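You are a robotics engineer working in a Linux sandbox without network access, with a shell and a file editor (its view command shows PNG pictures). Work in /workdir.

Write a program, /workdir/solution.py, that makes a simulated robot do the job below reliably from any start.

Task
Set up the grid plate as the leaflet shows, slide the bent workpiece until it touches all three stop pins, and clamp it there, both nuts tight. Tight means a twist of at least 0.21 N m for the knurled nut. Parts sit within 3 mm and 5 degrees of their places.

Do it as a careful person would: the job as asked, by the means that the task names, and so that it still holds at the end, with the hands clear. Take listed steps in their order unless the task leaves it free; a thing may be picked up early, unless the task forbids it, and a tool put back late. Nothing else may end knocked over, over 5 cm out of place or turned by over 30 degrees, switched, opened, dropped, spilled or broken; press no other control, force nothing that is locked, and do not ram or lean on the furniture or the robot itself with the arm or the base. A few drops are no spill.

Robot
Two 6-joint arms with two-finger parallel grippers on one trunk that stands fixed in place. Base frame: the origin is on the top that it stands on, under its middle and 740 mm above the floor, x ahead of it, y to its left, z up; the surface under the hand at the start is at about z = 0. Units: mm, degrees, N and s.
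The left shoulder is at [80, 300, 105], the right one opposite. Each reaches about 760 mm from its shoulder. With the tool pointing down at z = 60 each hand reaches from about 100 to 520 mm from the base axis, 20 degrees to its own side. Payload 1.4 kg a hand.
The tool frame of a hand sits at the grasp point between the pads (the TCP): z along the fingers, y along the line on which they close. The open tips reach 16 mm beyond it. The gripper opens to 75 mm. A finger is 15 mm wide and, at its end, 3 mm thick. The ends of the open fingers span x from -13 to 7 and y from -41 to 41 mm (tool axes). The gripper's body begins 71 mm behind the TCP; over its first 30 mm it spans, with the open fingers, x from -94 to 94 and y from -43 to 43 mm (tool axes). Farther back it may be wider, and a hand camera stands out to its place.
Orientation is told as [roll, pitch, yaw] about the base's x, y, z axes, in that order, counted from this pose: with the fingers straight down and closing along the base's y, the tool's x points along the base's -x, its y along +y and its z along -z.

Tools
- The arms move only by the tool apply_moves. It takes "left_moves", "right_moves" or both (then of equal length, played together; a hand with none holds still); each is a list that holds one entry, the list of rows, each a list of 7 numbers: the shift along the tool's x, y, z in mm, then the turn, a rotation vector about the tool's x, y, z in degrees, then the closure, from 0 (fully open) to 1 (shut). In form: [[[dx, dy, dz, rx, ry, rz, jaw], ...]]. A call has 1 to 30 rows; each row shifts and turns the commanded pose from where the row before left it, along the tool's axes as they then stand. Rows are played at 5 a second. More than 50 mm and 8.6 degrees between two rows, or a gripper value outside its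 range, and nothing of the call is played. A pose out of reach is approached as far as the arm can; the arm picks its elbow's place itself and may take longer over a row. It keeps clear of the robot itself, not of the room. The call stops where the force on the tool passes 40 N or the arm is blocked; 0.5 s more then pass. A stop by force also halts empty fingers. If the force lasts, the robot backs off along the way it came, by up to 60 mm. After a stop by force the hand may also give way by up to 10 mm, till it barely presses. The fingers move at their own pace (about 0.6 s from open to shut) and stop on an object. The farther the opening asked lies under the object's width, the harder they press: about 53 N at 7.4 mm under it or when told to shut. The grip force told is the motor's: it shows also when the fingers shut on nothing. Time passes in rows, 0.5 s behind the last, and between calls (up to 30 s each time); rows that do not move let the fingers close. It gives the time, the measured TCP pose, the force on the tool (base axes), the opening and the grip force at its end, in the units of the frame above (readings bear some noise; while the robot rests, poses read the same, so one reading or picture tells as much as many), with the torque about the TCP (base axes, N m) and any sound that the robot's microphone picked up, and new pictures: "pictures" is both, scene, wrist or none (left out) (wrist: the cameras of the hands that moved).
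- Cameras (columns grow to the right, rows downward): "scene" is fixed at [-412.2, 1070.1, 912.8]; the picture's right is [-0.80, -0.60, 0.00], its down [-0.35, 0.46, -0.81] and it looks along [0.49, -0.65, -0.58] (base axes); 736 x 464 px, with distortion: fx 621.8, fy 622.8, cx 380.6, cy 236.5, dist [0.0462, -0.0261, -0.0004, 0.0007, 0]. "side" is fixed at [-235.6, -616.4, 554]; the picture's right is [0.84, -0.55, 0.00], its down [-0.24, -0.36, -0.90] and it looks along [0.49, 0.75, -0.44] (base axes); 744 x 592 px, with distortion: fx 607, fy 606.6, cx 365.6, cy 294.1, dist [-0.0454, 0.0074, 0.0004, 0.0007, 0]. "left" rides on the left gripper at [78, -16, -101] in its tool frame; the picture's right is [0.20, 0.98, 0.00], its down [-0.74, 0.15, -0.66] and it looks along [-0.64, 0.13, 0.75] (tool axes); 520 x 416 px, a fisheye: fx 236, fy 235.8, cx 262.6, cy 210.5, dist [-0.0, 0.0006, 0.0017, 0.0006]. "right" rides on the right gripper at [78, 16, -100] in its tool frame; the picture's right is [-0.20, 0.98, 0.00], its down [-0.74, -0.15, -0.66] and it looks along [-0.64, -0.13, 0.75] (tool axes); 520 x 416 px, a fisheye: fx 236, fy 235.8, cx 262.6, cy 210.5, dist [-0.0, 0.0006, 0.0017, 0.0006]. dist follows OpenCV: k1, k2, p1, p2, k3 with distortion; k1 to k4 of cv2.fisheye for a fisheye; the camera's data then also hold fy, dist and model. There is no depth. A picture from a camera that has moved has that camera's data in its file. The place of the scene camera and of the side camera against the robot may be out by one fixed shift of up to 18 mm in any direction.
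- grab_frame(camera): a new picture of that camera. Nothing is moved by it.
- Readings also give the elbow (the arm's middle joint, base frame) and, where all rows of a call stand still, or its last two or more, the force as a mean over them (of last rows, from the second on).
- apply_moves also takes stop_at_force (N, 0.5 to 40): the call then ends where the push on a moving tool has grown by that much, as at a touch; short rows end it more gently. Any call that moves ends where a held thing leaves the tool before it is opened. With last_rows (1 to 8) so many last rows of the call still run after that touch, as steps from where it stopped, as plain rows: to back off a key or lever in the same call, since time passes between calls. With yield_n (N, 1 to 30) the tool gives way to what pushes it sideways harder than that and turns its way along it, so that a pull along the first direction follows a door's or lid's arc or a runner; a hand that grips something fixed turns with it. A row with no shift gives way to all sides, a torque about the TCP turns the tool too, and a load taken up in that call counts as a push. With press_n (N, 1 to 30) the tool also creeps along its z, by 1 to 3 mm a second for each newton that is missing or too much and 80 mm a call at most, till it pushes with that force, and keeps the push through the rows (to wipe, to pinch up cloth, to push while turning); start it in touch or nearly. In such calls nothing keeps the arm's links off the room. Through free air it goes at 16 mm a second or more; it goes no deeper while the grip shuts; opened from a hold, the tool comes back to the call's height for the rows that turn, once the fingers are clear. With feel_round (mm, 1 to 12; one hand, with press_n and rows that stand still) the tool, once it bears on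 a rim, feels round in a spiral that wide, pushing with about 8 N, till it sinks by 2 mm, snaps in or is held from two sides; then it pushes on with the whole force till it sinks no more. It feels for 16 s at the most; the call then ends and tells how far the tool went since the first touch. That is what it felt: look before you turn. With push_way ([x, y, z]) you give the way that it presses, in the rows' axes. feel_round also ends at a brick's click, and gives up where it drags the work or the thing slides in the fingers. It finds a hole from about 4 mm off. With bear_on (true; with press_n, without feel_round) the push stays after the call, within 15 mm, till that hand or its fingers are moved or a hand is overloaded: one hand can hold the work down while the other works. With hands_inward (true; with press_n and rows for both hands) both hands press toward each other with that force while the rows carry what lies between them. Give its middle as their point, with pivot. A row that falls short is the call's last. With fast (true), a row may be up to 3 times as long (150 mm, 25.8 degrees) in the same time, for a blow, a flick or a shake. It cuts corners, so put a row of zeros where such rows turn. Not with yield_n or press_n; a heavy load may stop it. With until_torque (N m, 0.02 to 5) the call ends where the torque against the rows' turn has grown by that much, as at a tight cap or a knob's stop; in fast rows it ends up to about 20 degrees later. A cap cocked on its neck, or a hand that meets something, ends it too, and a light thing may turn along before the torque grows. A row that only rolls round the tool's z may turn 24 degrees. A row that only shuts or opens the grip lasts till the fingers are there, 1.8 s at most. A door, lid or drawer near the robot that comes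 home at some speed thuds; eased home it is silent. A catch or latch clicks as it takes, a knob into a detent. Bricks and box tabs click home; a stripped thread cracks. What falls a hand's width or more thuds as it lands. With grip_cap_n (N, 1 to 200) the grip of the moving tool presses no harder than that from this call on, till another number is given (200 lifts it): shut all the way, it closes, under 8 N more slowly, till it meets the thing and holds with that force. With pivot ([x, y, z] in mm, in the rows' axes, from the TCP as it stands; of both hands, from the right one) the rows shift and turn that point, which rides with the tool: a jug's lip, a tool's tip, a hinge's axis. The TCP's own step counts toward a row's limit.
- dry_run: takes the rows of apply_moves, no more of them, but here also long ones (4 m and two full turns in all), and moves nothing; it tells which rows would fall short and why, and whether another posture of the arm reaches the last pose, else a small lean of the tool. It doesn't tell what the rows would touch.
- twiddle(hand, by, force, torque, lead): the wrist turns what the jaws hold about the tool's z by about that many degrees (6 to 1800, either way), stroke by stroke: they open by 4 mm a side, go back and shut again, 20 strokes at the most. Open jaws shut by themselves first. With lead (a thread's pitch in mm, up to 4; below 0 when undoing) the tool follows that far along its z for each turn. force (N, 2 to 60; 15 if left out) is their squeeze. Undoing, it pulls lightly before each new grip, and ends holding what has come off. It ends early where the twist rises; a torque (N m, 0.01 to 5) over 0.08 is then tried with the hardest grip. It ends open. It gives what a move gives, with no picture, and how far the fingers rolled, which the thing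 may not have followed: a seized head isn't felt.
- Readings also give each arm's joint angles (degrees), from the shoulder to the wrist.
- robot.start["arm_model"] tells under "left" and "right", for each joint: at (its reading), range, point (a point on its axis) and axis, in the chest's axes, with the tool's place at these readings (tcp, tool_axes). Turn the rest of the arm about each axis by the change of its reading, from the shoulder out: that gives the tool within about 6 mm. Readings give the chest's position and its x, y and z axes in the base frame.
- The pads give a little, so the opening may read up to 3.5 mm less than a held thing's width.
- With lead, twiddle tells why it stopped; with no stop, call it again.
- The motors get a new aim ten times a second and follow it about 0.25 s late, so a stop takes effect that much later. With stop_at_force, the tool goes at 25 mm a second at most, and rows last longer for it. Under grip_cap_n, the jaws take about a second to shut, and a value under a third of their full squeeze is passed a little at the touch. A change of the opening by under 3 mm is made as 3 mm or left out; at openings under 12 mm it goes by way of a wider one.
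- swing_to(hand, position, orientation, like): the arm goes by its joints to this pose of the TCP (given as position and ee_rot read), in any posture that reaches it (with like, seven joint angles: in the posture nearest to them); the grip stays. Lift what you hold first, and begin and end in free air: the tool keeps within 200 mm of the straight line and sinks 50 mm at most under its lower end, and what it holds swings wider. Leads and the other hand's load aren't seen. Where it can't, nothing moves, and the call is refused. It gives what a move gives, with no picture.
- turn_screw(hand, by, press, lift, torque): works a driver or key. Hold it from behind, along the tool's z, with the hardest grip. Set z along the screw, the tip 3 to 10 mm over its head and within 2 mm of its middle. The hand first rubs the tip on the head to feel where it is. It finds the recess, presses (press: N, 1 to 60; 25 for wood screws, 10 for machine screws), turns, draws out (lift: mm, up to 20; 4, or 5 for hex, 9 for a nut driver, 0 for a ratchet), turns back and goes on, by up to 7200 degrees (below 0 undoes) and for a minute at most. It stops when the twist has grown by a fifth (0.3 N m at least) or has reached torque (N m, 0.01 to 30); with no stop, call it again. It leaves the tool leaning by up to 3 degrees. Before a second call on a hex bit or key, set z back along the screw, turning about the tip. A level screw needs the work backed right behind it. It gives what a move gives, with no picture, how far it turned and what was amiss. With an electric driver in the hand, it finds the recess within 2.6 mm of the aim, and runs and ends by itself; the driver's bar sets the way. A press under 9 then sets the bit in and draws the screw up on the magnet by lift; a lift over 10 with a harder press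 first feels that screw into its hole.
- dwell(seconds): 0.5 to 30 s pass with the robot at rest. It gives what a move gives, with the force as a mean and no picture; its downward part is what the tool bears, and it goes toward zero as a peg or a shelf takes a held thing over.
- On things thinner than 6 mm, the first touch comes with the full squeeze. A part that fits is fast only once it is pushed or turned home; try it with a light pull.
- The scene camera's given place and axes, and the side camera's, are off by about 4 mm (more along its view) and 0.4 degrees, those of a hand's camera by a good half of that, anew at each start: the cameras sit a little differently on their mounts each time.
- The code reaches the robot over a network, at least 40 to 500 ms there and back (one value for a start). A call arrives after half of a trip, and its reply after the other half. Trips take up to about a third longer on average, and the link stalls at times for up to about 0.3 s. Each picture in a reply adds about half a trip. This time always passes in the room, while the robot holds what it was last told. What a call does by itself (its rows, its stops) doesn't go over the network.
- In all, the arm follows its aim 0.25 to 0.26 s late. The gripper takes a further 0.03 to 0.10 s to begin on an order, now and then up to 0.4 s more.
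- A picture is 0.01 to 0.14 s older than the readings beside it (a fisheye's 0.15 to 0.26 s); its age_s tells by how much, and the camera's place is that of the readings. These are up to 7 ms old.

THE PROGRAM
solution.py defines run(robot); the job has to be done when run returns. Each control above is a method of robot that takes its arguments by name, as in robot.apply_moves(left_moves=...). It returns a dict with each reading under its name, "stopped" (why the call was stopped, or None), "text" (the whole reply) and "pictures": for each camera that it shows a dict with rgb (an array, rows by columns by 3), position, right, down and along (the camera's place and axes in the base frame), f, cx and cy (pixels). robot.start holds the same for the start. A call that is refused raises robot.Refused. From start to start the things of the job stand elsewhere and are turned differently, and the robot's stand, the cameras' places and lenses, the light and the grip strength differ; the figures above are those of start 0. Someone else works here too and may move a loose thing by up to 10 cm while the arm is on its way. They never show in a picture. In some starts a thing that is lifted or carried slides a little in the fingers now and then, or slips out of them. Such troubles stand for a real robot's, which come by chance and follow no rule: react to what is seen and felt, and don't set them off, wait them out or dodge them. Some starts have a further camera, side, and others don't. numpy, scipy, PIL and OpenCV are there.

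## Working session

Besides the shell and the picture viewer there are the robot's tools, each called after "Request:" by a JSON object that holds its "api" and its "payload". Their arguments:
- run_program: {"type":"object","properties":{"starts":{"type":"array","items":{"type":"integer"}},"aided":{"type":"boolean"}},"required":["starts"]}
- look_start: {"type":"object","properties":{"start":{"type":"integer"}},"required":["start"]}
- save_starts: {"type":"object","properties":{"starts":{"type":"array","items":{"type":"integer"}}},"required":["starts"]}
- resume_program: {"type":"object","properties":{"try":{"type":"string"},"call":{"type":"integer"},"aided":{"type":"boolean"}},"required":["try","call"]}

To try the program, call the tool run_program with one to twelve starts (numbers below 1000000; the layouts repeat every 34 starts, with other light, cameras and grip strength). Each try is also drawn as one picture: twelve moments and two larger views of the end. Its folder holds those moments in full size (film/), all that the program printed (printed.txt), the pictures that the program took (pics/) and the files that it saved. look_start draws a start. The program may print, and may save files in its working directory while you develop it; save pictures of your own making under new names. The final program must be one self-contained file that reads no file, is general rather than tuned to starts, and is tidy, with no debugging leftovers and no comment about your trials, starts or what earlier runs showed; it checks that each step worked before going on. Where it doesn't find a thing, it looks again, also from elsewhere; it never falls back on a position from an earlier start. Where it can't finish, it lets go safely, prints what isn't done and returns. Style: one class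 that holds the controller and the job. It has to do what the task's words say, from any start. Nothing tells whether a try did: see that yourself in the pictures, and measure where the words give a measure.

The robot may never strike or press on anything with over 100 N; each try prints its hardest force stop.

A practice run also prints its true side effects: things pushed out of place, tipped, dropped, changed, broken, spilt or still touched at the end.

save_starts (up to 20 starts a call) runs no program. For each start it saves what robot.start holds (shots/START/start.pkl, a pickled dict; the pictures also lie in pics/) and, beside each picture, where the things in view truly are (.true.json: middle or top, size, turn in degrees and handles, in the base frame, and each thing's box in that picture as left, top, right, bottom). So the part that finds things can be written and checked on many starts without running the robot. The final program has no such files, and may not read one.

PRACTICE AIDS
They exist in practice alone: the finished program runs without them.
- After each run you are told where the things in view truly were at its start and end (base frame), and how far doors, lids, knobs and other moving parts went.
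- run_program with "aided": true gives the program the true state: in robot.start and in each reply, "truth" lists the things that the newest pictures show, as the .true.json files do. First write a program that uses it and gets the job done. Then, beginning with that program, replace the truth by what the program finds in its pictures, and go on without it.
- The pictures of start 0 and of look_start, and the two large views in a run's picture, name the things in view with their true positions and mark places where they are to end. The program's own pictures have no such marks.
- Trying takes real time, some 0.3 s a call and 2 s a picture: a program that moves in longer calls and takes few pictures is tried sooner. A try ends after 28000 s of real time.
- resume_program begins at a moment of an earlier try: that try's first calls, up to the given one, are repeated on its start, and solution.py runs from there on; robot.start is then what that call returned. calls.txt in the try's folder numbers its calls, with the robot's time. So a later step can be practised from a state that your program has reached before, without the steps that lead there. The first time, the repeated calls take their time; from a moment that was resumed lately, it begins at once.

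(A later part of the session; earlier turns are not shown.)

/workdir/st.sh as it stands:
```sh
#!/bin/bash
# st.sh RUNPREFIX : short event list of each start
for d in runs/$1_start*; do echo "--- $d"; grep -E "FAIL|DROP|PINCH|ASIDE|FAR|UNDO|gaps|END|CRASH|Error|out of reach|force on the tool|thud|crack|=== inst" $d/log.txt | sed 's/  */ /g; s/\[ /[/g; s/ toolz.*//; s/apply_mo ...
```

Request:
{"api": "run_program", "payload": {"starts": [469,470,473,475,478,479]}}

```text
start 469: the program ran to its end; ended at 1146 s after 575 calls; force stops 0; side effects: none; picture: runs/052_start469/film.png
truly, at the start (base frame, mm): rest pad middle [138.0, 208.0, 15.0], turned -180.0 degrees; rest pad middle [543.0, 168.0, 15.0], turned 20.0 degrees; rest pad middle [180.0, 137.0, 15.0], turned 92.0 degrees; stop pin middle [393.0, 214.0, 28.0], turned -122.0 degrees; stop pin middle [465.0, 55.0, 28.0], turned -173.0 degrees; stop pin middle [483.0, 119.0, 28.0], turned 15.0 degrees; bent steel workpiece middle [369.0, -405.0, 17.0], turned 10.0 degrees; spacer sleeve middle [371.0, -498.0, 9.0], turned 25.0 degrees; clamp strap middle [155.0, -220.0, 5.0], turned 37.0 degrees; spacer sleeve middle [113.0, -83.0, 9.0], turned -80.0 degrees; clamp strap middle [238.0, -343.0, 5.0], turned 119.0 degrees; knurled nut middle [403.0, -238.0, 9.0], turned -139.0 degrees; knurled nut middle [100.0, 57.0, 9.0], turned 25.0 degrees; leaflet middle [607.0, -102.0, 133.0], turned -91.0 degrees; rubber mallet middle [680.0, 420.0, 29.0], turned -82.0 degrees; parts bin middle [640.0, -520.0, 63.0], turned -87.0 degrees
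truly, at the end (base frame, mm): rest pad middle [310.0, -60.0, 23.0], turned 1.0 degrees; rest pad middle [270.0, -20.0, 23.0], turned -10.0 degrees; rest pad middle [310.0, 20.0, 23.0], turned 93.0 degrees; stop pin middle [351.0, -60.0, 36.0], turned -169.0 degrees; stop pin middle [351.0, 20.0, 36.0], turned -169.0 degrees; stop pin middle [310.0, 60.0, 36.0], turned -28.0 degrees; bent steel workpiece middle [298.0, -18.0, 54.0], turned -90.0 degrees; spacer sleeve middle [229.0, -60.0, 31.0], turned 55.0 degrees; clamp strap middle [247.0, 20.0, 44.0], turned -89.0 degrees; spacer sleeve middle [230.0, 20.0, 31.0], turned -155.0 degrees; clamp strap middle [247.0, -60.0, 44.0], turned -89.0 degrees; knurled nut middle [230.0, -60.0, 58.0], turned -177.0 degrees; knurled nut middle [230.0, 20.0, 58.0], turned -89.0 degrees
The workpiece is clamped against its three pins and both nuts are tight.

start 470: the program ran to its end; ended at 1367 s after 759 calls; force stops 0; side effects: none; picture: runs/052_start470/film.png
truly, at the start (base frame, mm): rest pad middle [260.0, 365.0, 15.0], turned 59.0 degrees; rest pad middle [234.0, 587.0, 15.0], turned 123.0 degrees; rest pad middle [479.0, 266.0, 15.0], turned 38.0 degrees; stop pin middle [327.0, 588.0, 28.0], turned 23.0 degrees; stop pin middle [148.0, 436.0, 28.0], turned 93.0 degrees; stop pin middle [435.0, 367.0, 28.0], turned 103.0 degrees; bent steel workpiece middle [448.0, -121.0, 17.0], turned 60.0 degrees; spacer sleeve middle [170.0, 344.0, 9.0], turned -120.0 degrees; clamp strap middle [320.0, -209.0, 5.0], turned 57.0 degrees; spacer sleeve middle [338.0, -275.0, 9.0], turned 173.0 degrees; clamp strap middle [277.0, -124.0, 5.0], turned 158.0 degrees; knurled nut middle [79.0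, -72.0, 9.0], turned -96.0 degrees; knurled nut middle [146.0, 231.0, 9.0], turned -54.0 degrees; leaflet middle [630.0, 218.0, 133.0], turned -98.0 degrees; parts bin middle [640.0, -320.0, 63.0], turned -87.0 degrees; rubber mallet middle [680.0, 620.0, 29.0], turned -82.0 degrees
truly, at the end (base frame, mm): rest pad middle [310.0, 140.0, 23.0], turned 135.0 degrees; rest pad middle [310.0, 220.0, 23.0], turned 48.0 degrees; stop pin middle [351.0, 220.0, 36.0], turned -36.0 degrees; stop pin middle [351.0, 140.0, 36.0], turned 60.0 degrees; stop pin middle [310.0, 261.0, 36.0], turned 147.0 degrees; bent steel workpiece middle [298.0, 183.0, 54.0], turned -90.0 degrees; spacer sleeve middle [229.0, 220.0, 31.0], turned 150.0 degrees; clamp strap middle [247.0, 221.0, 44.0], turned -90.0 degrees; spacer sleeve middle [230.0, 140.0, 31.0], turned -157.0 degrees; clamp strap middle [246.0, 141.0, 44.0], turned -89.0 degrees; knurled nut middle [230.0, 140.0, 58.0], turned -18.0 degrees; knurled nut middle [230.0, 220.0, 58.0], turned -23.0 degrees
The workpiece is clamped against its three pins and both nuts are tight.

start 473: the program ran to its end; ended at 1265 s after 560 calls; force stops 0; side effects: none; picture: runs/052_start473/film.png
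truly, at the start (base frame, mm): rest pad middle [143.0, 235.0, 15.0], turned 92.0 degrees; rest pad middle [428.0, 476.0, 15.0], turned -6.0 degrees; rest pad middle [468.0, 363.0, 15.0], turned 45.0 degrees; stop pin middle [472.0, 189.0, 28.0], turned -132.0 degrees; stop pin middle [481.0, 411.0, 28.0], turned -129.0 degrees; stop pin middle [147.0, 349.0, 28.0], turned -173.0 degrees; bent steel workpiece middle [485.0, -134.0, 17.0], turned 7.0 degrees; spacer sleeve middle [154.0, -109.0, 9.0], turned -6.0 degrees; clamp strap middle [239.0, -34.0, 5.0], turned -152.0 degrees; spacer sleeve middle [173.0, -11.0, 9.0], turned -99.0 degrees; clamp strap middle [305.0, -136.0, 5.0], turned -103.0 degrees; knurled nut middle [105.0, 180.0, 9.0], turned 90.0 degrees; knurled nut middle [334.0, -212.0, 9.0], turned 66.0 degrees; leaflet middle [620.0, 191.0, 133.0], turned -91.0 degrees; parts bin middle [640.0, -320.0, 63.0], turned -87.0 degrees; rubber mallet middle [680.0, 620.0, 29.0], turned -82.0 degrees
truly, at the end (base frame, mm): rest pad middle [270.0, 180.0, 23.0], turned -126.0 degrees; rest pad middle [310.0, 140.0, 23.0], turned -66.0 degrees; stop pin middle [310.0, 261.0, 36.0], turned -175.0 degrees; stop pin middle [351.0, 220.0, 36.0], turned -160.0 degrees; stop pin middle [351.0, 140.0, 36.0], turned -56.0 degrees; bent steel workpiece middle [298.0, 183.0, 54.0], turned -90.0 degrees; spacer sleeve middle [230.0, 140.0, 31.0], turned 40.0 degrees; clamp strap middle [247.0, 221.0, 44.0], turned -88.0 degrees; spacer sleeve middle [230.0, 220.0, 31.0], turned -39.0 degrees; clamp strap middle [247.0, 141.0, 44.0], turned -90.0 degrees; knurled nut middle [230.0, 220.0, 58.0], turned 80.0 degrees; knurled nut middle [230.0, 140.0, 58.0],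 turned 137.0 degrees
The workpiece is clamped against its three pins and both nuts are tight.

start 475: the program ran to its end; ended at 1122 s after 564 calls; force stops 0; side effects: none; picture: runs/052_start475/film.png
truly, at the start (base frame, mm): rest pad middle [395.0, 534.0, 15.0], turned 170.0 degrees; rest pad middle [399.0, 745.0, 15.0], turned -53.0 degrees; rest pad middle [445.0, 476.0, 15.0], turned -22.0 degrees; stop pin middle [155.0, 429.0, 28.0], turned -153.0 degrees; stop pin middle [427.0, 270.0, 28.0], turned 103.0 degrees; stop pin middle [120.0, 479.0, 28.0], turned -120.0 degrees; bent steel workpiece middle [411.0, -2.0, 17.0], turned -102.0 degrees; spacer sleeve middle [76.0, 149.0, 9.0], turned 6.0 degrees; clamp strap middle [268.0, -72.0, 5.0], turned 180.0 degrees; spacer sleeve middle [533.0, -25.0, 9.0], turned -54.0 degrees; clamp strap middle [192.0, -191.0, 5.0], turned -30.0 degrees; knurled nut middle [351.0, -183.0, 9.0], turned 115.0 degrees; knurled nut middle [168.0, 7.0, 9.0], turned 36.0 degrees; leaflet middle [618.0, 257.0, 133.0], turned -84.0 degrees; parts bin middle [640.0, -220.0, 63.0], turned -87.0 degrees
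truly, at the end (base frame, mm): rest pad middle [310.0, 320.0, 23.0], turned 170.0 degrees; rest pad middle [270.0, 280.0, 23.0], turned -54.0 degrees; rest pad middle [310.0, 240.0, 23.0], turned -67.0 degrees; stop pin middle [310.0, 361.0, 36.0], turned -93.0 degrees; stop pin middle [351.0, 240.0, 36.0], turned 86.0 degrees; stop pin middle [350.0, 320.0, 36.0], turned 167.0 degrees; bent steel workpiece middle [298.0, 283.0, 54.0], turned -90.0 degrees; spacer sleeve middle [230.0, 241.0, 31.0], turned 80.0 degrees; clamp strap middle [247.0, 241.0, 44.0], turned -89.0 degrees; spacer sleeve middle [230.0, 321.0, 31.0], turned -68.0 degrees; clamp strap middle [247.0, 321.0, 44.0], turned -89.0 degrees; knurled nut middle [230.0, 320.0, 58.0], turned -168.0 degrees; knurled nut middle [230.0, 240.0, 58.0], turned 85.0 degrees
The workpiece is clamped against its three pins and both nuts are tight.

start 478: the program ran to its end; ended at 1301 s after 548 calls; force stops 0; side effects: none; picture: runs/052_start478/film.png
truly, at the start (base frame, mm): rest pad middle [91.0, 30.0, 15.0], turned 2.0 degrees; rest pad middle [279.0, 14.0, 15.0], turned -154.0 degrees; rest pad middle [267.0, 255.0, 15.0], turned -79.0 degrees; stop pin middle [205.0, -184.0, 28.0], turned -173.0 degrees; stop pin middle [474.0, -18.0, 28.0], turned 93.0 degrees; stop pin middle [157.0, -109.0, 28.0], turned 118.0 degrees; bent steel workpiece middle [736.0, -181.0, 17.0], turned 62.0 degrees; spacer sleeve middle [259.0, -308.0, 9.0], turned -112.0 degrees; clamp strap middle [670.0, -333.0, 5.0], turned -66.0 degrees; spacer sleeve middle [422.0, -559.0, 9.0], turned -65.0 degrees; clamp strap middle [553.0, -431.0, 5.0], turned -30.0 degrees; knurled nut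 middle [302.0, -343.0, 9.0], turned -72.0 degrees; knurled nut middle [672.0, -470.0, 9.0], turned 40.0 degrees; rubber mallet middle [325.0, 424.0, 29.0], turned -37.0 degrees; leaflet middle [597.0, 107.0, 133.0], turned -39.0 degrees
truly, at the end (base frame, mm): rest pad middle [347.0, -177.0, 23.0], turned -28.0 degrees; rest pad middle [346.0, -120.0, 23.0], turned -78.0 degrees; rest pad middle [403.0, -177.0, 23.0], turned -124.0 degrees; stop pin middle [432.0, -148.0, 36.0], turned 169.0 degrees; stop pin middle [318.0, -91.0, 36.0], turned 51.0 degrees; stop pin middle [375.0, -91.0, 36.0], turned 86.0 degrees; bent steel workpiece middle [364.0, -155.0, 54.0], turned -45.0 degrees; spacer sleeve middle [290.0, -177.0, 31.0], turned -67.0 degrees; clamp strap middle [359.0, -221.0, 44.0], turned -46.0 degrees; spacer sleeve middle [346.0, -233.0, 31.0], turned -5.0 degrees; clamp strap middle [301.0, -165.0, 44.0], turned -45.0 degrees; knurled nut middle [346.0, -233.0, 58.0], turned -35.0 degrees; knurled nut middle [290.0, -177.0, 58.0], turned 42.0 degrees; rubber mallet middle [325.0, 424.0, 29.0], turned -37.0 degrees
The workpiece is clamped against its three pins and both nuts are tight.

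start 479: the program ran to its end; ended at 1234 s after 724 calls; force stops 0; side effects: none; picture: runs/052_start479/film.png
truly, at the start (base frame, mm): rest pad middle [331.0, 783.0, 15.0], turned -77.0 degrees; rest pad middle [343.0, 724.0, 15.0], turned -130.0 degrees; rest pad middle [90.0, 495.0, 15.0], turned -56.0 degrees; stop pin middle [474.0, 453.0, 28.0], turned 156.0 degrees; stop pin middle [279.0, 691.0, 8.0], turned -174.0 degrees; stop pin middle [442.0, 298.0, 28.0], turned 150.0 degrees; bent steel workpiece middle [338.0, -193.0, 17.0], turned -14.0 degrees; spacer sleeve middle [161.0, 122.0, 9.0], turned 58.0 degrees; clamp strap middle [146.0, 220.0, 5.0], turned -147.0 degrees; spacer sleeve middle [124.0, -171.0, 9.0], turned 87.0 degrees; clamp strap middle [307.0, -49.0, 5.0], turned 65.0 degrees; knurled nut middle [156.0, 322.0, 9.0], turned 102.0 degrees; knurled nut middle [51.0, 76.0, 9.0], turned 122.0 degrees; leaflet middle [624.0, 199.0, 133.0], turned -102.0 degrees; parts bin middle [640.0, -220.0, 63.0], turned -87.0 degrees
truly, at the end (base frame, mm): rest pad middle [270.0, 280.0, 23.0], turned 148.0 degrees; rest pad middle [310.0, 240.0, 23.0], turned 155.0 degrees; rest pad middle [310.0, 320.0, 23.0], turned -131.0 degrees; stop pin middle [351.0, 320.0, 36.0], turned 144.0 degrees; stop pin middle [351.0, 240.0, 36.0], turned 126.0 degrees; stop pin middle [310.0, 361.0, 36.0], turned -146.0 degrees; bent steel workpiece middle [298.0, 283.0, 54.0], turned -90.0 degrees; spacer sleeve middle [230.0, 320.0, 31.0], turned 118.0 degrees; clamp strap middle [247.0, 320.0, 44.0], turned -92.0 degrees; spacer sleeve middle [230.0, 240.0, 31.0], turned 71.0 degrees; clamp strap middle [247.0, 240.0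, 44.0], turned -92.0 degrees; knurled nut middle [230.0, 320.0, 58.0], turned 17.0 degrees; knurled nut middle [230.0, 240.0, 58.0], turned 52.0 degrees
The workpiece is clamped against its three pins and both nuts are tight.
```

```bash
cd /workdir && N=16 ./st.sh 052 | sed 's/\[[0-9]*s [a-z]* [A-G][0-9]\] //g' | grep -v '^$' | cut -c1-160; for d in runs/052_start*; do echo "$d $(grep -E 'STRAIGHT|ASKEW' $d/log.txt | awk '{printf "%s %s %s; ",$1,$(NF-1),$NF}')"; done; cp -r src tmp/src_052
```

```text
--- runs/052_start469
414s #218 gaps 53 [0.01, -1.02, -1.02] 
658s #374 gaps 80 [-0.22, -1.09, -0.85] 
666s #378 ASKEW FAILED E1 4.5 
709s #409 gaps 87 [-0.68, -1.12, -0.66] 
715s #413 ASKEW FAILED E1 2.6 
757s #442 gaps 94 [-0.2, -1.25, -1.15] 
1137s #573 gaps 105 [-0.24, -1.27, -1.11] 
1146s #575 END cpu 82 rss 341 views 106 
--- runs/052_start470
330s #160 GO FAILED left [-13.5 -3.3 27.9 -27.3 -6.8 -60.8] [8.5 19.6 -2.2 -30.1 0.3 -2.1] 
332s #162 PUT FAILED B3 grip [5.3 -0. 41.9] 
336s #164 DROPPED [427.1 354.8 175.8] 
518s #273 gaps 63 [-0.96, -0.51, -0.92] 
748s #493 PINCH nut right cost 3.9 w 24 
765s #503 GO FAILED right [73.1 6.1 41.4 -93.8 24.6 20.6] [73.1 3.3 38.3 -94.2 24.2 20. ] 
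767s #505 PUT FAILED None grip [10.8 0. 19.9] 
771s #507 DROPPED [132.9 89.4 143. ] 
771s #507 ASIDE [132.9 89.4 143. ] 
979s #626 gaps 104 [-1.14, -0.89, -1.04] 
1363s #758 gaps 115 [-1.36, -0.75, -0.88] 
1367s #759 END cpu 136 rss 356 views 116 
--- runs/052_start473
295s #121 PUT FAILED D2 grip [-18.1 1.6 41.9] 
513s #245 gaps 55 [-0.52, -0.76, -1.17] 
818s #408 gaps 86 [-0.62, -0.92, -1.36] 
1261s #559 gaps 97 [-0.78, -0.54, -0.9] 
1265s #560 END cpu 88 rss 340 views 98 
--- runs/052_start475
402s #222 gaps 51 [-0.38, -0.86, -0.47] 
696s #412 gaps 82 [-0.7, -0.64, -0.94] 
1119s #563 gaps 93 [-0.9, -0.49, -0.72] 
1122s #564 END cpu 78 rss 332 views 94 
--- runs/052_start478
412s #175 FAR right cost 5.6 at [-64.6 45.2 24.3] 
511s #229 gaps 53 [-0.66, -0.43, -0.56] 
629s #292 PINCH strap right cost 4.9 w 24 
650s #302 DROPPED [653.5 -336.3 82.5] 
664s #308 PINCH strap right cost 4.7 w 19 
694s #324 ASIDE [520.9 -340. 61.5] 
859s #414 gaps 91 [-0.7, -0.85, -1.29] 
1291s #546 gaps 102 [-0.85, -0.79, -1.09] 
1301s #548 END cpu 88 rss 334 views 103 
--- runs/052_start479
461s #246 gaps 57 [-0.94, -0.78, -0.55] 
662s #369 GO FAILED left [-12.9 0.2 22.9 -14.7 -2.2 14.1] [-46.5 20.5 -1.3 -24.3 3.8 -74.7] 
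664s #371 PUT FAILED E1 grip [2.8 0.1 19.6] 
669s #373 DROPPED [342.9 69.2 167.6] 
828s #573 gaps 95 [-1.14, -1.22, -1.39] 
1228s #723 gaps 106 [-1.14, -0.9, -1.06] 
1234s #724 END cpu 112 rss 332 views 107 
runs/052_start469 663s C1 0.6; 666s E1 4.5; 682s E1 0.6; 713s C1 0.4; 715s E1 2.6; 730s E1 0.0; 760s C1 0.7; 763s E1 0.9; 1132s C1 1.1; 1135s E1 0.8; 
runs/052_start470 982s C1 0.3; 984s E1 1.7; 1357s C1 -0.4; 1361s E1 1.3; 
runs/052_start473 822s C1 2.1; 825s E1 0.7; 1255s C1 1.3; 1258s E1 0.5; 
runs/052_start475 700s C1 0.9; 702s E1 0.8; 1109s C1 0.9; 1115s E1 0.7; 
runs/052_start478 864s C1 0.1; 867s E1 -0.7; 1285s C1 -0.4; 1288s E1 -0.6; 
runs/052_start479 830s C1 -1.5; 833s E1 -1.2; 1219s C1 -1.5; 1225s E1 -1.5; 
```

```bash
cd /workdir && sed -n 76,200p src/a_geo.py && cat src/b_see.py
```

```text
def nudge(change):
    """The pose of a shift and a rotation vector."""
    return pose(Rotation.from_rotvec(change[3:6], degrees=True).as_matrix(), change[:3])


def as_change(t):
    return np.concatenate([t[..., :3, 3], Rotation.from_matrix(t[..., :3, :3]).as_rotvec(degrees=True)], -1)


def steps_between(poses):
    return as_change(np.linalg.inv(poses[:-1]) @ poses[1:])


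def row_lengths(steps, shift, angle):
    return np.maximum(np.linalg.norm(steps[:, :3], axis=1) / shift, np.linalg.norm(steps[:, 3:], axis=1) / angle)


def resample(rows, clock, times):
    return np.array([np.interp(times, clock, column) for column in rows.T]).T


def shifted(t, shift):
    return pose(t[..., :3, :3], t[..., :3, 3] + shift)


def place(t, points):
    """Points given in a pose's own axes, told in the outer frame."""
    return points @ np.swapaxes(t[..., :3, :3], -1, -2) + (t[..., None, :3, 3] if t.ndim > 2 else t[:3, 3])


def unit(v):
    return v / (np.linalg.norm(v, axis=-1, keepdims=True) + 1e-12)


def chain(side, q):
    """The tool's pose, and each joint's place and axis, for joint angles q."""
    q = np.asarray(q, float)
    swing = turn(Z, q[..., 0])
    upper, fore, hand = (swing @ turn(Y, q[..., 1:n].sum(-1)) for n in (2, 3, 4))
    tool = hand @ turn(X, q[..., 4]) @ turn(Z, q[..., 5]) @ DOWN
    base = np.array([60.0, 300 * side, 105]) + 0 * q[..., :3]
    shoulder = base + 20 * swing[..., 0]
    elbow = shoulder + UPPER_ARM * upper[..., 2]
    knuckle = elbow + fore @ FOREARM
    wrist = knuckle - WRIST_DROP * hand[..., 2]
    joints = np.stack([base, shoulder, elbow, knuckle, wrist, wrist], -2)
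    axes = np.stack([swing[..., 2], swing[..., 1], swing[..., 1], swing[..., 1], hand[..., 0], -tool[..., 2]], -2)
    return pose(tool, wrist + tool @ WRIST_TO_TCP), joints, axes


def joints_for(side, t):
    """Joint angles, elbow up, for tool poses; NaN where the arm is too short."""
    wrist = t[..., :3, 3] - t[..., :3, :3] @ WRIST_TO_TCP - [60, 300 * side, 105]
    swing = np.degrees(np.arctan2(wrist[..., 1], wrist[..., 0]))
    m = turn(Z, -swing) @ t[..., :3, :3] @ DOWN
    pitch = np.arctan2(m[..., 0, 2], m[..., 2, 2])
    out = np.hypot(wrist[..., 0], wrist[..., 1]) - 20 + WRIST_DROP * np.sin(pitch)
    up = wrist[..., 2] + WRIST_DROP * np.cos(pitch)
    span, fore = np.hypot(out, up), np.linalg.norm(FOREARM)
    with np.errstate(invalid="ignore"):
        bend = np.arccos((span ** 2 - UPPER_ARM ** 2 - fore ** 2) / (2 * UPPER_ARM * fore))
    lean = np.arctan2(out, up) - np.arctan2(fore * np.sin(bend), UPPER_ARM + fore * np.cos(bend))
    elbow = bend - np.arctan2(FOREARM[0], FOREARM[2])
    rest = [lean, elbow, pitch - lean - elbow, -np.arcsin(np.clip(m[..., 1, 2], -1, 1)),
            np.arctan2(m[..., 1, 0], m[..., 1, 1])]
    return np.stack([swing, *np.degrees(rest)], -1)


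def read_pose(reply, name):
    angles = Rotation.from_euler("xyz", reply[name + "_ee_rot"], degrees=True)
    return pose(angles.as_matrix() @ DOWN, reply[name + "_position"])


def camera_pose(picture):
    axes = np.array([picture["right"], picture["down"], picture["along"]]).T
    return pose(Rotation.from_matrix(axes).as_matrix(), picture["position"])


def joint_errors(errors, q, slack):
    """How far the links truly stand from the motors' readings."""
    tool, joints, axes = chain(1, q)
    masses = [(1.4, joints[..., 1:3, :].mean(-2)), (1.0, joints[..., 2:4, :].mean(-2)), (0.5, joints[..., 4, :]),
              (0.9, tool[..., :3, 3] + tool[..., :3, :3] @ [-35, 0, -90])]
    out = errors[:6] - errors[19] * np.multiply.outer(slack, np.eye(6)[0])
    for joint in range(1, 5):
        moment = sum(9.81e-3 * mass * (at - joints[..., joint, :]) for mass, at in masses[joint - 1:])
        torque = (np.cross(Z, moment) * axes[..., joint, :]).sum(-1)
        out = out + np.multiply.outer(errors[14 + joint] * torque, np.eye(6)[joint])
    return out


def base_error(side, errors):
    """The move of a whole arm that goes with its joint offsets."""
    work = chain(side, np.array([WORK_POSE, WORK_POSE + errors[:6]]))[0][:, :3, 3]
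    return pose(position=work[0]) @ nudge([*errors[6:9], *errors[13:15], 0]) @ pose(position=-work[1])


def heading(v):
    return np.degrees(np.arctan2(v[..., 1], v[..., 0]))


def longest_run(marks):
    """The indices of the longest stretch of true values in a ring."""
    runs = [np.cumprod(np.roll(marks, -first)).sum() for first in range(len(marks))]
    return (np.argmax(runs) + np.arange(max(runs))) % len(marks)


def mirrored(side, q):
    return q * [side, 1, 1, 1, side, side]


def effort(change):
    """About how many seconds a change of joint angles takes."""
    return np.abs(change * [1.3, 1.3, 1.3, 1, 1, 1]).max(-1) / 30


def rows_along(arm, aims):
    """The robot's argument for a move of an arm along joint angles."""
    return {arm.name + "_moves": [[[*step, arm.jaw] for step in steps_between(chain(arm.side, aims)[0]).tolist()]]}


def raised_over(q):
    """Joint angles with the hand drawn in and high, in the direction of others."""
    return np.array([q[0], -28, 16, -8, q[4] / 2, q[5]])


def project(view, points, camera=None):
    """Pixels of points in a fisheye picture."""
    fx, fy, cx, cy, *k = view.lens
    camera = view.camera if camera is None else camera
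    local = (points - camera[:3, 3]) @ camera[:3, :3]
    radius = np.hypot(local[..., 0], local[..., 1]) + 1e-9
    angle = np.arctan2(radius, local[..., 2])
    scale = angle * np.polyval([*k[::-1], 1], np.minimum(angle, 1.3) ** 2) / radius
    return local[..., :2] * scale[..., None] * [fx, fy] + [cx, cy]


def rays(view, pixels):
    fx, fy, cx, cy, *k = view.lens
    flat = (np.asarray(pixels, float) - [cx, cy]) / [fx, fy]
    angle = seen = np.linalg.norm(flat, axis=-1, keepdims=True)
    for _ in range(3):
        angle = seen / np.polyval([*k[::-1], 1], angle ** 2)
    return np.concatenate([unit(flat) * np.sin(angle), np.cos(angle)], -1) @ view.camera[:3, :3].T


def cast(view, ways, height):
    """Where lines of sight meet a level plane."""
    eye = view.camera[:3, 3]
    return eye + ways * (height - eye[2]) / np.minimum(ways[..., 2:], -0.02 * np.abs(ways).max())


def sample(image, pixels):
    pixels = np.asarray(pixels, np.float32)
    grid = pixels.reshape(-1, pixels.shape[-2], 2)
    values = cv2.remap(image, grid, None, cv2.INTER_LINEAR)
    return values.reshape(pixels.shape[:-1] + image.shape[2:])


def box(low, high):
    return np.array([[x, y, z] for x in (low[0], high[0]) for y in (low[1], high[1]) for z in (low[2], high[2])], float)


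def border(across, along):
    """Points round the square from -1 to 1, so many on its sides."""
    points = np.array([[x, y, 0] for x in np.linspace(-1, 1, across) for y in np.linspace(-1, 1, along)])
    return points[np.abs(points).max(1) == 1]


def finger_slice(depth):
    """A finger's front, back and thickness at a distance from its tip."""
    return 6.15, -3.5 - 0.85 * depth + 0.002 * depth ** 2, 3.05 + 0.11 * depth + 0.0035 * depth ** 2


def hand_pieces(width):
    """Convex pieces, by their corners in the tool's frame, that cover what the camera sees of its hand."""
    finger = np.array([[x, width / 2 + y, 16 - depth] for depth in (0, 20, 45, 69)
                       for front, back, thick in [finger_slice(depth)]
                       for x, y in ((front, 0), (front, thick), (back, 0), (back, 3))])
    half = max(50, width / 2 + 38)
    return [finger, finger * [1, -1, 1], box((-60, -half, -95), (5, half, -66)), box((-73, -30, -170), (-15, 30, -90))]


def cover(view, pieces, grow=0):
    """The mask of the pixels that convex pieces cover."""
    mask = np.zeros(view.rgb.shape[:2], np.uint8)
    for corners in pieces:
        ring = corners[cv2.convexHull(project(view, corners).astype(np.float32), returnPoints=False)[:, 0]]
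        edge = np.linspace(ring, np.roll(ring, -1, 0), 6, endpoint=False, axis=1).reshape(-1, 3)
        cv2.fillPoly(mask, [np.round(project(view, edge)).astype(np.int32)], 1)
    return cv2.dilate(mask, np.ones((2 * grow + 1,) * 2, np.uint8)) > 0


def masked(view, hidden):
    return Record(**{**vars(view), "free": view.free & ~hidden})


def peak_offset(before, peak, after):
    return np.clip(0.5 * (before - after) / np.minimum(before - 2 * peak + after, -1e-9), -1, 1)


def hole_map(view, camera, half, step=1.0):
    """How much each spot of the plane z = 0 looks like a hole, and whether it is in sight."""
    xs, ys = (np.arange(-h, h + step / 2, step) for h in half)
    pixels = project(view, np.stack(np.broadcast_arrays(xs, ys[:, None], 0.0), -1), camera)
    span = np.arange(-int(10 / step), int(10 / step) + 1) * step
    radius = np.hypot(span, span[:, None])
    face, bore = (radius > 6.8) & (radius < 9.5), (radius > 2.5) & (radius < 5.6)
    score = cv2.filter2D(sample(view.light, pixels), -1, (face / face.sum() - bore / bore.sum()).astype(np.float32))
    bare = sample((view.free & view.grey).astype(np.float32), pixels)
    return score * (cv2.filter2D(bare, -1, (face / face.sum()).astype(np.float32)) > 0.9)


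def resect(view, camera, points, pixels, trust):
    """The camera pose that puts points on their pixels, and each point's miss. With trust it keeps its heading."""
    pivot = pose(position=points.mean(0))

    def moved(x):
        return pivot @ nudge(x) @ np.linalg.inv(pivot) @ camera

    def misses(x):
        return np.concatenate([(project(view, points, moved(x)) - pixels).ravel(), x * np.repeat([0.004, trust], 3)])

    fit = least_squares(misses, np.zeros(6), loss="soft_l1", f_scale=0.4)
    return moved(fit.x), np.linalg.norm(fit.fun[:-6].reshape(-1, 2), axis=1), fit.jac, pivot


def track_holes(view, camera, holes, reaches, trust=0.004):
    """Refines a camera pose in the plate's frame on the holes that are found within each reach in turn."""
    half = np.abs(holes[:, :2]).max(0) + 30
    for reach in reaches:
        score, points, found = hole_map(view, camera, half), [], []
        for hole in holes:
            x, y = (hole[:2] + half).astype(int)
            window = score[y - reach:y + reach + 1, x - reach:x + reach + 1]
            j, i = np.unravel_index(window.argmax(), window.shape)
            peak = window[j - 1:j + 2, i - 1:i + 2]
            if window[j, i] > 0.16 and peak.shape == (3, 3) and peak.min() > 0:
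                points.append(hole)
                found.append(hole + [i - reach + peak_offset(*peak[1]), j - reach + peak_offset(*peak[:, 1]), 0])
        if len(points) < 5:
            return None
        points, pixels = np.array(points), project(view, np.array(found), camera)
        camera, miss, _, _ = resect(view, camera, points, pixels, trust)
        good = miss < max(0.8, 2.5 * np.median(miss))
        camera, miss, jacobian, pivot = resect(view, camera, points[good], pixels[good], trust)
    return Record(camera=camera, holes=points[good], pixels=pixels[good], miss=np.sqrt(np.mean(miss ** 2)),
                  jacobian=jacobian, pivot=pivot)


def find_holes(view, camera, trust):
    """The fit of the plate's holes from a camera pose that is near to the truth, or a little farther off. Or None."""
    fixes = [track_holes(view, camera, HOLES, reaches, trust) for reaches in ((6, 3), (14, 5, 3))]
    return max((fix for fix in fixes if fix and fix.miss < 0.65), key=lambda fix: len(fix.holes), default=None)


def lock_lattice(view):
    """The camera's pose against some hole of the plate, from a picture and a rough pose alone."""
    middle = cast(view, view.camera[:3, 2], PLATE_TOP)
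    half, step = (390, 390), 1.5
    camera = shifted(view.camera, -middle)
    score = hole_map(view, camera, half, step)
    spots = np.argwhere((score > 0.2) & (score == cv2.dilate(score, np.ones((15, 15)))))[:, ::-1] * step - half
    gaps = spots[:, None] - spots
    next_to = np.abs(np.linalg.norm(gaps, axis=-1) - PITCH) < 5.5
    ways = (np.exp(4j * np.arctan2(gaps[..., 1], gaps[..., 0])) * next_to).sum(1)
    merit = np.abs(ways) + 0.2 * next_to @ np.abs(ways)
    lattice = PITCH * np.array([[x, y, 0] for x in range(-6, 7) for y in range(-6, 7)])
    for seed in np.argsort(-merit)[:2]:
        if np.abs(ways[seed]) < 2.5:
            break
        frame = pose(turn(Z, np.degrees(np.angle(ways[seed] + next_to[seed] @ ways)) / 4), [*spots[seed], 0])
        fix = Record(camera=np.linalg.inv(frame) @ camera)
        for radius, reaches in ((60, (10,)), (100, (8,)), (170, (7,)), (280, (6, 3))):
            fix = fix and track_holes(view, fix.camera, lattice[np.linalg.norm(lattice, axis=1) < radius], reaches)
        if fix and len(fix.holes) >= 9 and fix.miss < 0.6:
            return fix
    return None


def name_holes(view, fix):
    """Scores for each way in which the plate could lie on a lattice, with the camera's pose in its frame."""
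    rim = border(13, 9)
    green = np.where(view.free, view.mat * 2.0 - 1, 0).astype(np.float32)
    mark = np.where(view.free, (view.hue[..., 0] > 0.3) * 2.0 - 1, 0).astype(np.float32)
    out = []
    for quarter in range(4):
        for at in GRID.values():
            frame = pose(turn(Z, 90 * quarter), fix.holes[len(fix.holes) // 2]) @ pose(position=-at)
            camera = np.linalg.inv(frame) @ fix.camera
            strays = (np.abs(place(np.linalg.inv(frame), fix.holes)[:, :2]) > PLATE_HALF).any(1).sum()
            outside = sample(green, project(view, rim * [*PLATE_HALF + 14, 0], camera))
            inside = sample(green, project(view, rim * [*PLATE_HALF - 12, 0], camera))
            marked = sample(mark, project(view, CORNER_MARK, camera)).sum()
            score = np.maximum(outside, 0).sum() - 2 * np.maximum(inside, 0).sum() - 4 * strays + 2 * marked
            out.append((score, camera))
    return out


def solid(at, half, radius=0.0):
    """An upright prism in its own frame: a box, with its upright edges grown by a radius, so also a cylinder."""
    return Record(at=at, half=np.asarray(half, float), radius=radius)


def top_of(shape):
    return shape.at[2, 3] + shape.half[2]


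def gap(shape, points):
    """The signed distance of points from a solid, or from a patch of the bench map with its height."""
    if hasattr(shape, "distances"):
        flat, z = on_map(shape.distances, points), points[..., 2] - shape.height
        return np.hypot(np.maximum(flat, 0), np.maximum(z, 0)) + np.minimum(np.maximum(flat, z), 0)
    local = np.abs((points - shape.at[..., None, :3, 3]) @ shape.at[..., :3, :3]) - shape.half
    x, y, z = np.moveaxis(local, -1, 0)
    flat = np.hypot(np.maximum(x, 0), np.maximum(y, 0)) + np.minimum(np.maximum(x, y), 0) - shape.radius
    return np.hypot(np.maximum(flat, 0), np.maximum(z, 0)) + np.minimum(np.maximum(flat, z), 0)


def shade_of(view, shapes, within=np.inf):
    """The mask of the pixels that look at solids within a distance."""
    height, width = view.rgb.shape[:2]
    ways = rays(view, np.stack(np.meshgrid(np.arange(2, width, 4), np.arange(2, height, 4)), -1))
    hit = np.zeros(ways.shape[:2], bool)
    for shape in shapes:
        eye, half = (view.camera[:3, 3] - shape.at[:3, 3]) @ shape.at[:3, :3], shape.half + shape.radius * (X + Y)
        ends = np.array([-half - eye, half - eye])[:, None, None] / (ways @ shape.at[:3, :3] + 1e-9)
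        enter, leave = ends.min(0).max(-1), ends.max(0).min(-1)
        hit |= (enter > 0) & (enter < np.minimum(leave, within))
    return cv2.resize(hit.view(np.uint8), (width, height), interpolation=cv2.INTER_NEAREST) > 0


def hand_balls(width, narrowest):
    """Balls (x, y, z, radius) in the tool's frame that stand for the hand in collision checks, between two openings."""
    balls, half = [], max(50, width / 2 + 38)
    for depth in (0, 7, 14, 22, 31, 42, 55, 68):
        front, back, thick = finger_slice(depth)
        count = int((front - back) / 11) + 2
        for x, out in zip(np.linspace(front, back, count), np.linspace(thick, max(3, thick / 2), count)):
            across = [*np.arange(narrowest, width - 3, 22) / 2, width / 2, width / 2 + out]
            balls += [(x, sign * y, 16 - depth, 0.05 * depth) for sign in (1, -1) for y in across]
    balls += [(x, y, -62 - (x + 85) / 7, 9) for x in np.linspace(-85, -4, 6) for y in np.linspace(-41, 41, 6)]
    balls += [(x, y, -78, 15) for x in (-66, -44, -22) for y in (15 - half, half - 15)]
    balls += [(x, y, -104, 13) for x in (30, 56, 81) for y in (-24, 0, 24)]
    balls += [(-44, 0, z, 36) for z in (-110, -140, -170)]
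    return np.array(balls)


def link_balls(side, q):
    """The middles and radii of balls that stand for the upper arm, the forearm, the wrist and the wrist's motor."""
    _, joints, axes = chain(side, q)
    _, shoulder, elbow, knuckle, wrist, _ = np.moveaxis(joints, -2, 0)
    middles = [shoulder + (elbow - shoulder) * share for share in (0.5, 0.75)]
    middles += [elbow + (knuckle - elbow) * share for share in (0, 0.25, 0.5, 0.75, 1)]
    middles += [wrist + (knuckle - wrist) * 0.1 + axes[..., 4, :] * out for out in (0, 48, 72)]
    return np.stack(middles, -2), np.array([48, 48, 55, 55, 52, 48, 44, 45, 42, 42])


def arm_solids(side, q):
    """An arm's foot, shoulder, upper arm, forearm, wrist and hand."""
    tool, joints, _ = chain(side, q)
    swing = turn(Z, q[..., 0])
    upper, fore, wrist = (swing @ turn(Y, q[..., 1:n].sum(-1)) for n in (2, 3, 4))
    return [solid(at, half, radius) for at, half, radius in (
        (pose(position=joints[..., 0, :] * [1, 1, 0]), (0, 0, 70), 37),
        (pose(swing, joints[..., 1, :]) @ pose(position=(-10, 0, 0)), (30, 26, 42), 16),
        (pose(upper, joints[..., 1:3, :].mean(-2)), (32, 42, 160), 0),
        (pose(fore, joints[..., 2, :]) @ pose(position=(125, 0, 50)), (155, 48, 45), 0),
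        (pose(wrist, joints[..., 4, :]) @ pose(position=(26, 0, 0)), (76, 36, 60), 0),
        (tool @ pose(position=(0, 0, -95)), (95, 70, 42), 0),
        (tool @ pose(position=(-20, 0, -20)), (30, 55, 38), 0))]


MAST = [solid(pose(), 58 * Z, 52), solid(pose(), 110 * Z, 37), solid(pose(turn(Y, -22), (-90, 0, 320)), 260 * Z, 32)]
BODY = {side: MAST + arm_solids(-side, mirrored(-side, PARK)) for side in (1, -1)}
FEET = [solid(pose(position=(60, 300 * side, 0)), (38, 102, 3)) for side in (1, -1)]
# The guard also keeps a hand out of the slope from the rim of a foot up to its column.
SKIRTS = {side: [solid(pose(position=(60, 300 * side, 0)), half, radius)
                 for half, radius in (((38, 102, 28), 12), ((25, 68, 49), 24), ((13, 34, 69), 37))] for side in (1, -1)}
STAND_OFFS = np.array([70 * way + up * Z for way in turn(Z, np.arange(0, 360, 30))[:, :, 0] for up in (15, 50)])
HAND_EXTREMES = np.array([(x, 0, z, 1) for x, z in ((6.15, 16), (-3.5, 16), (-91, -55), (94, -98), (81, -117))]).T
```

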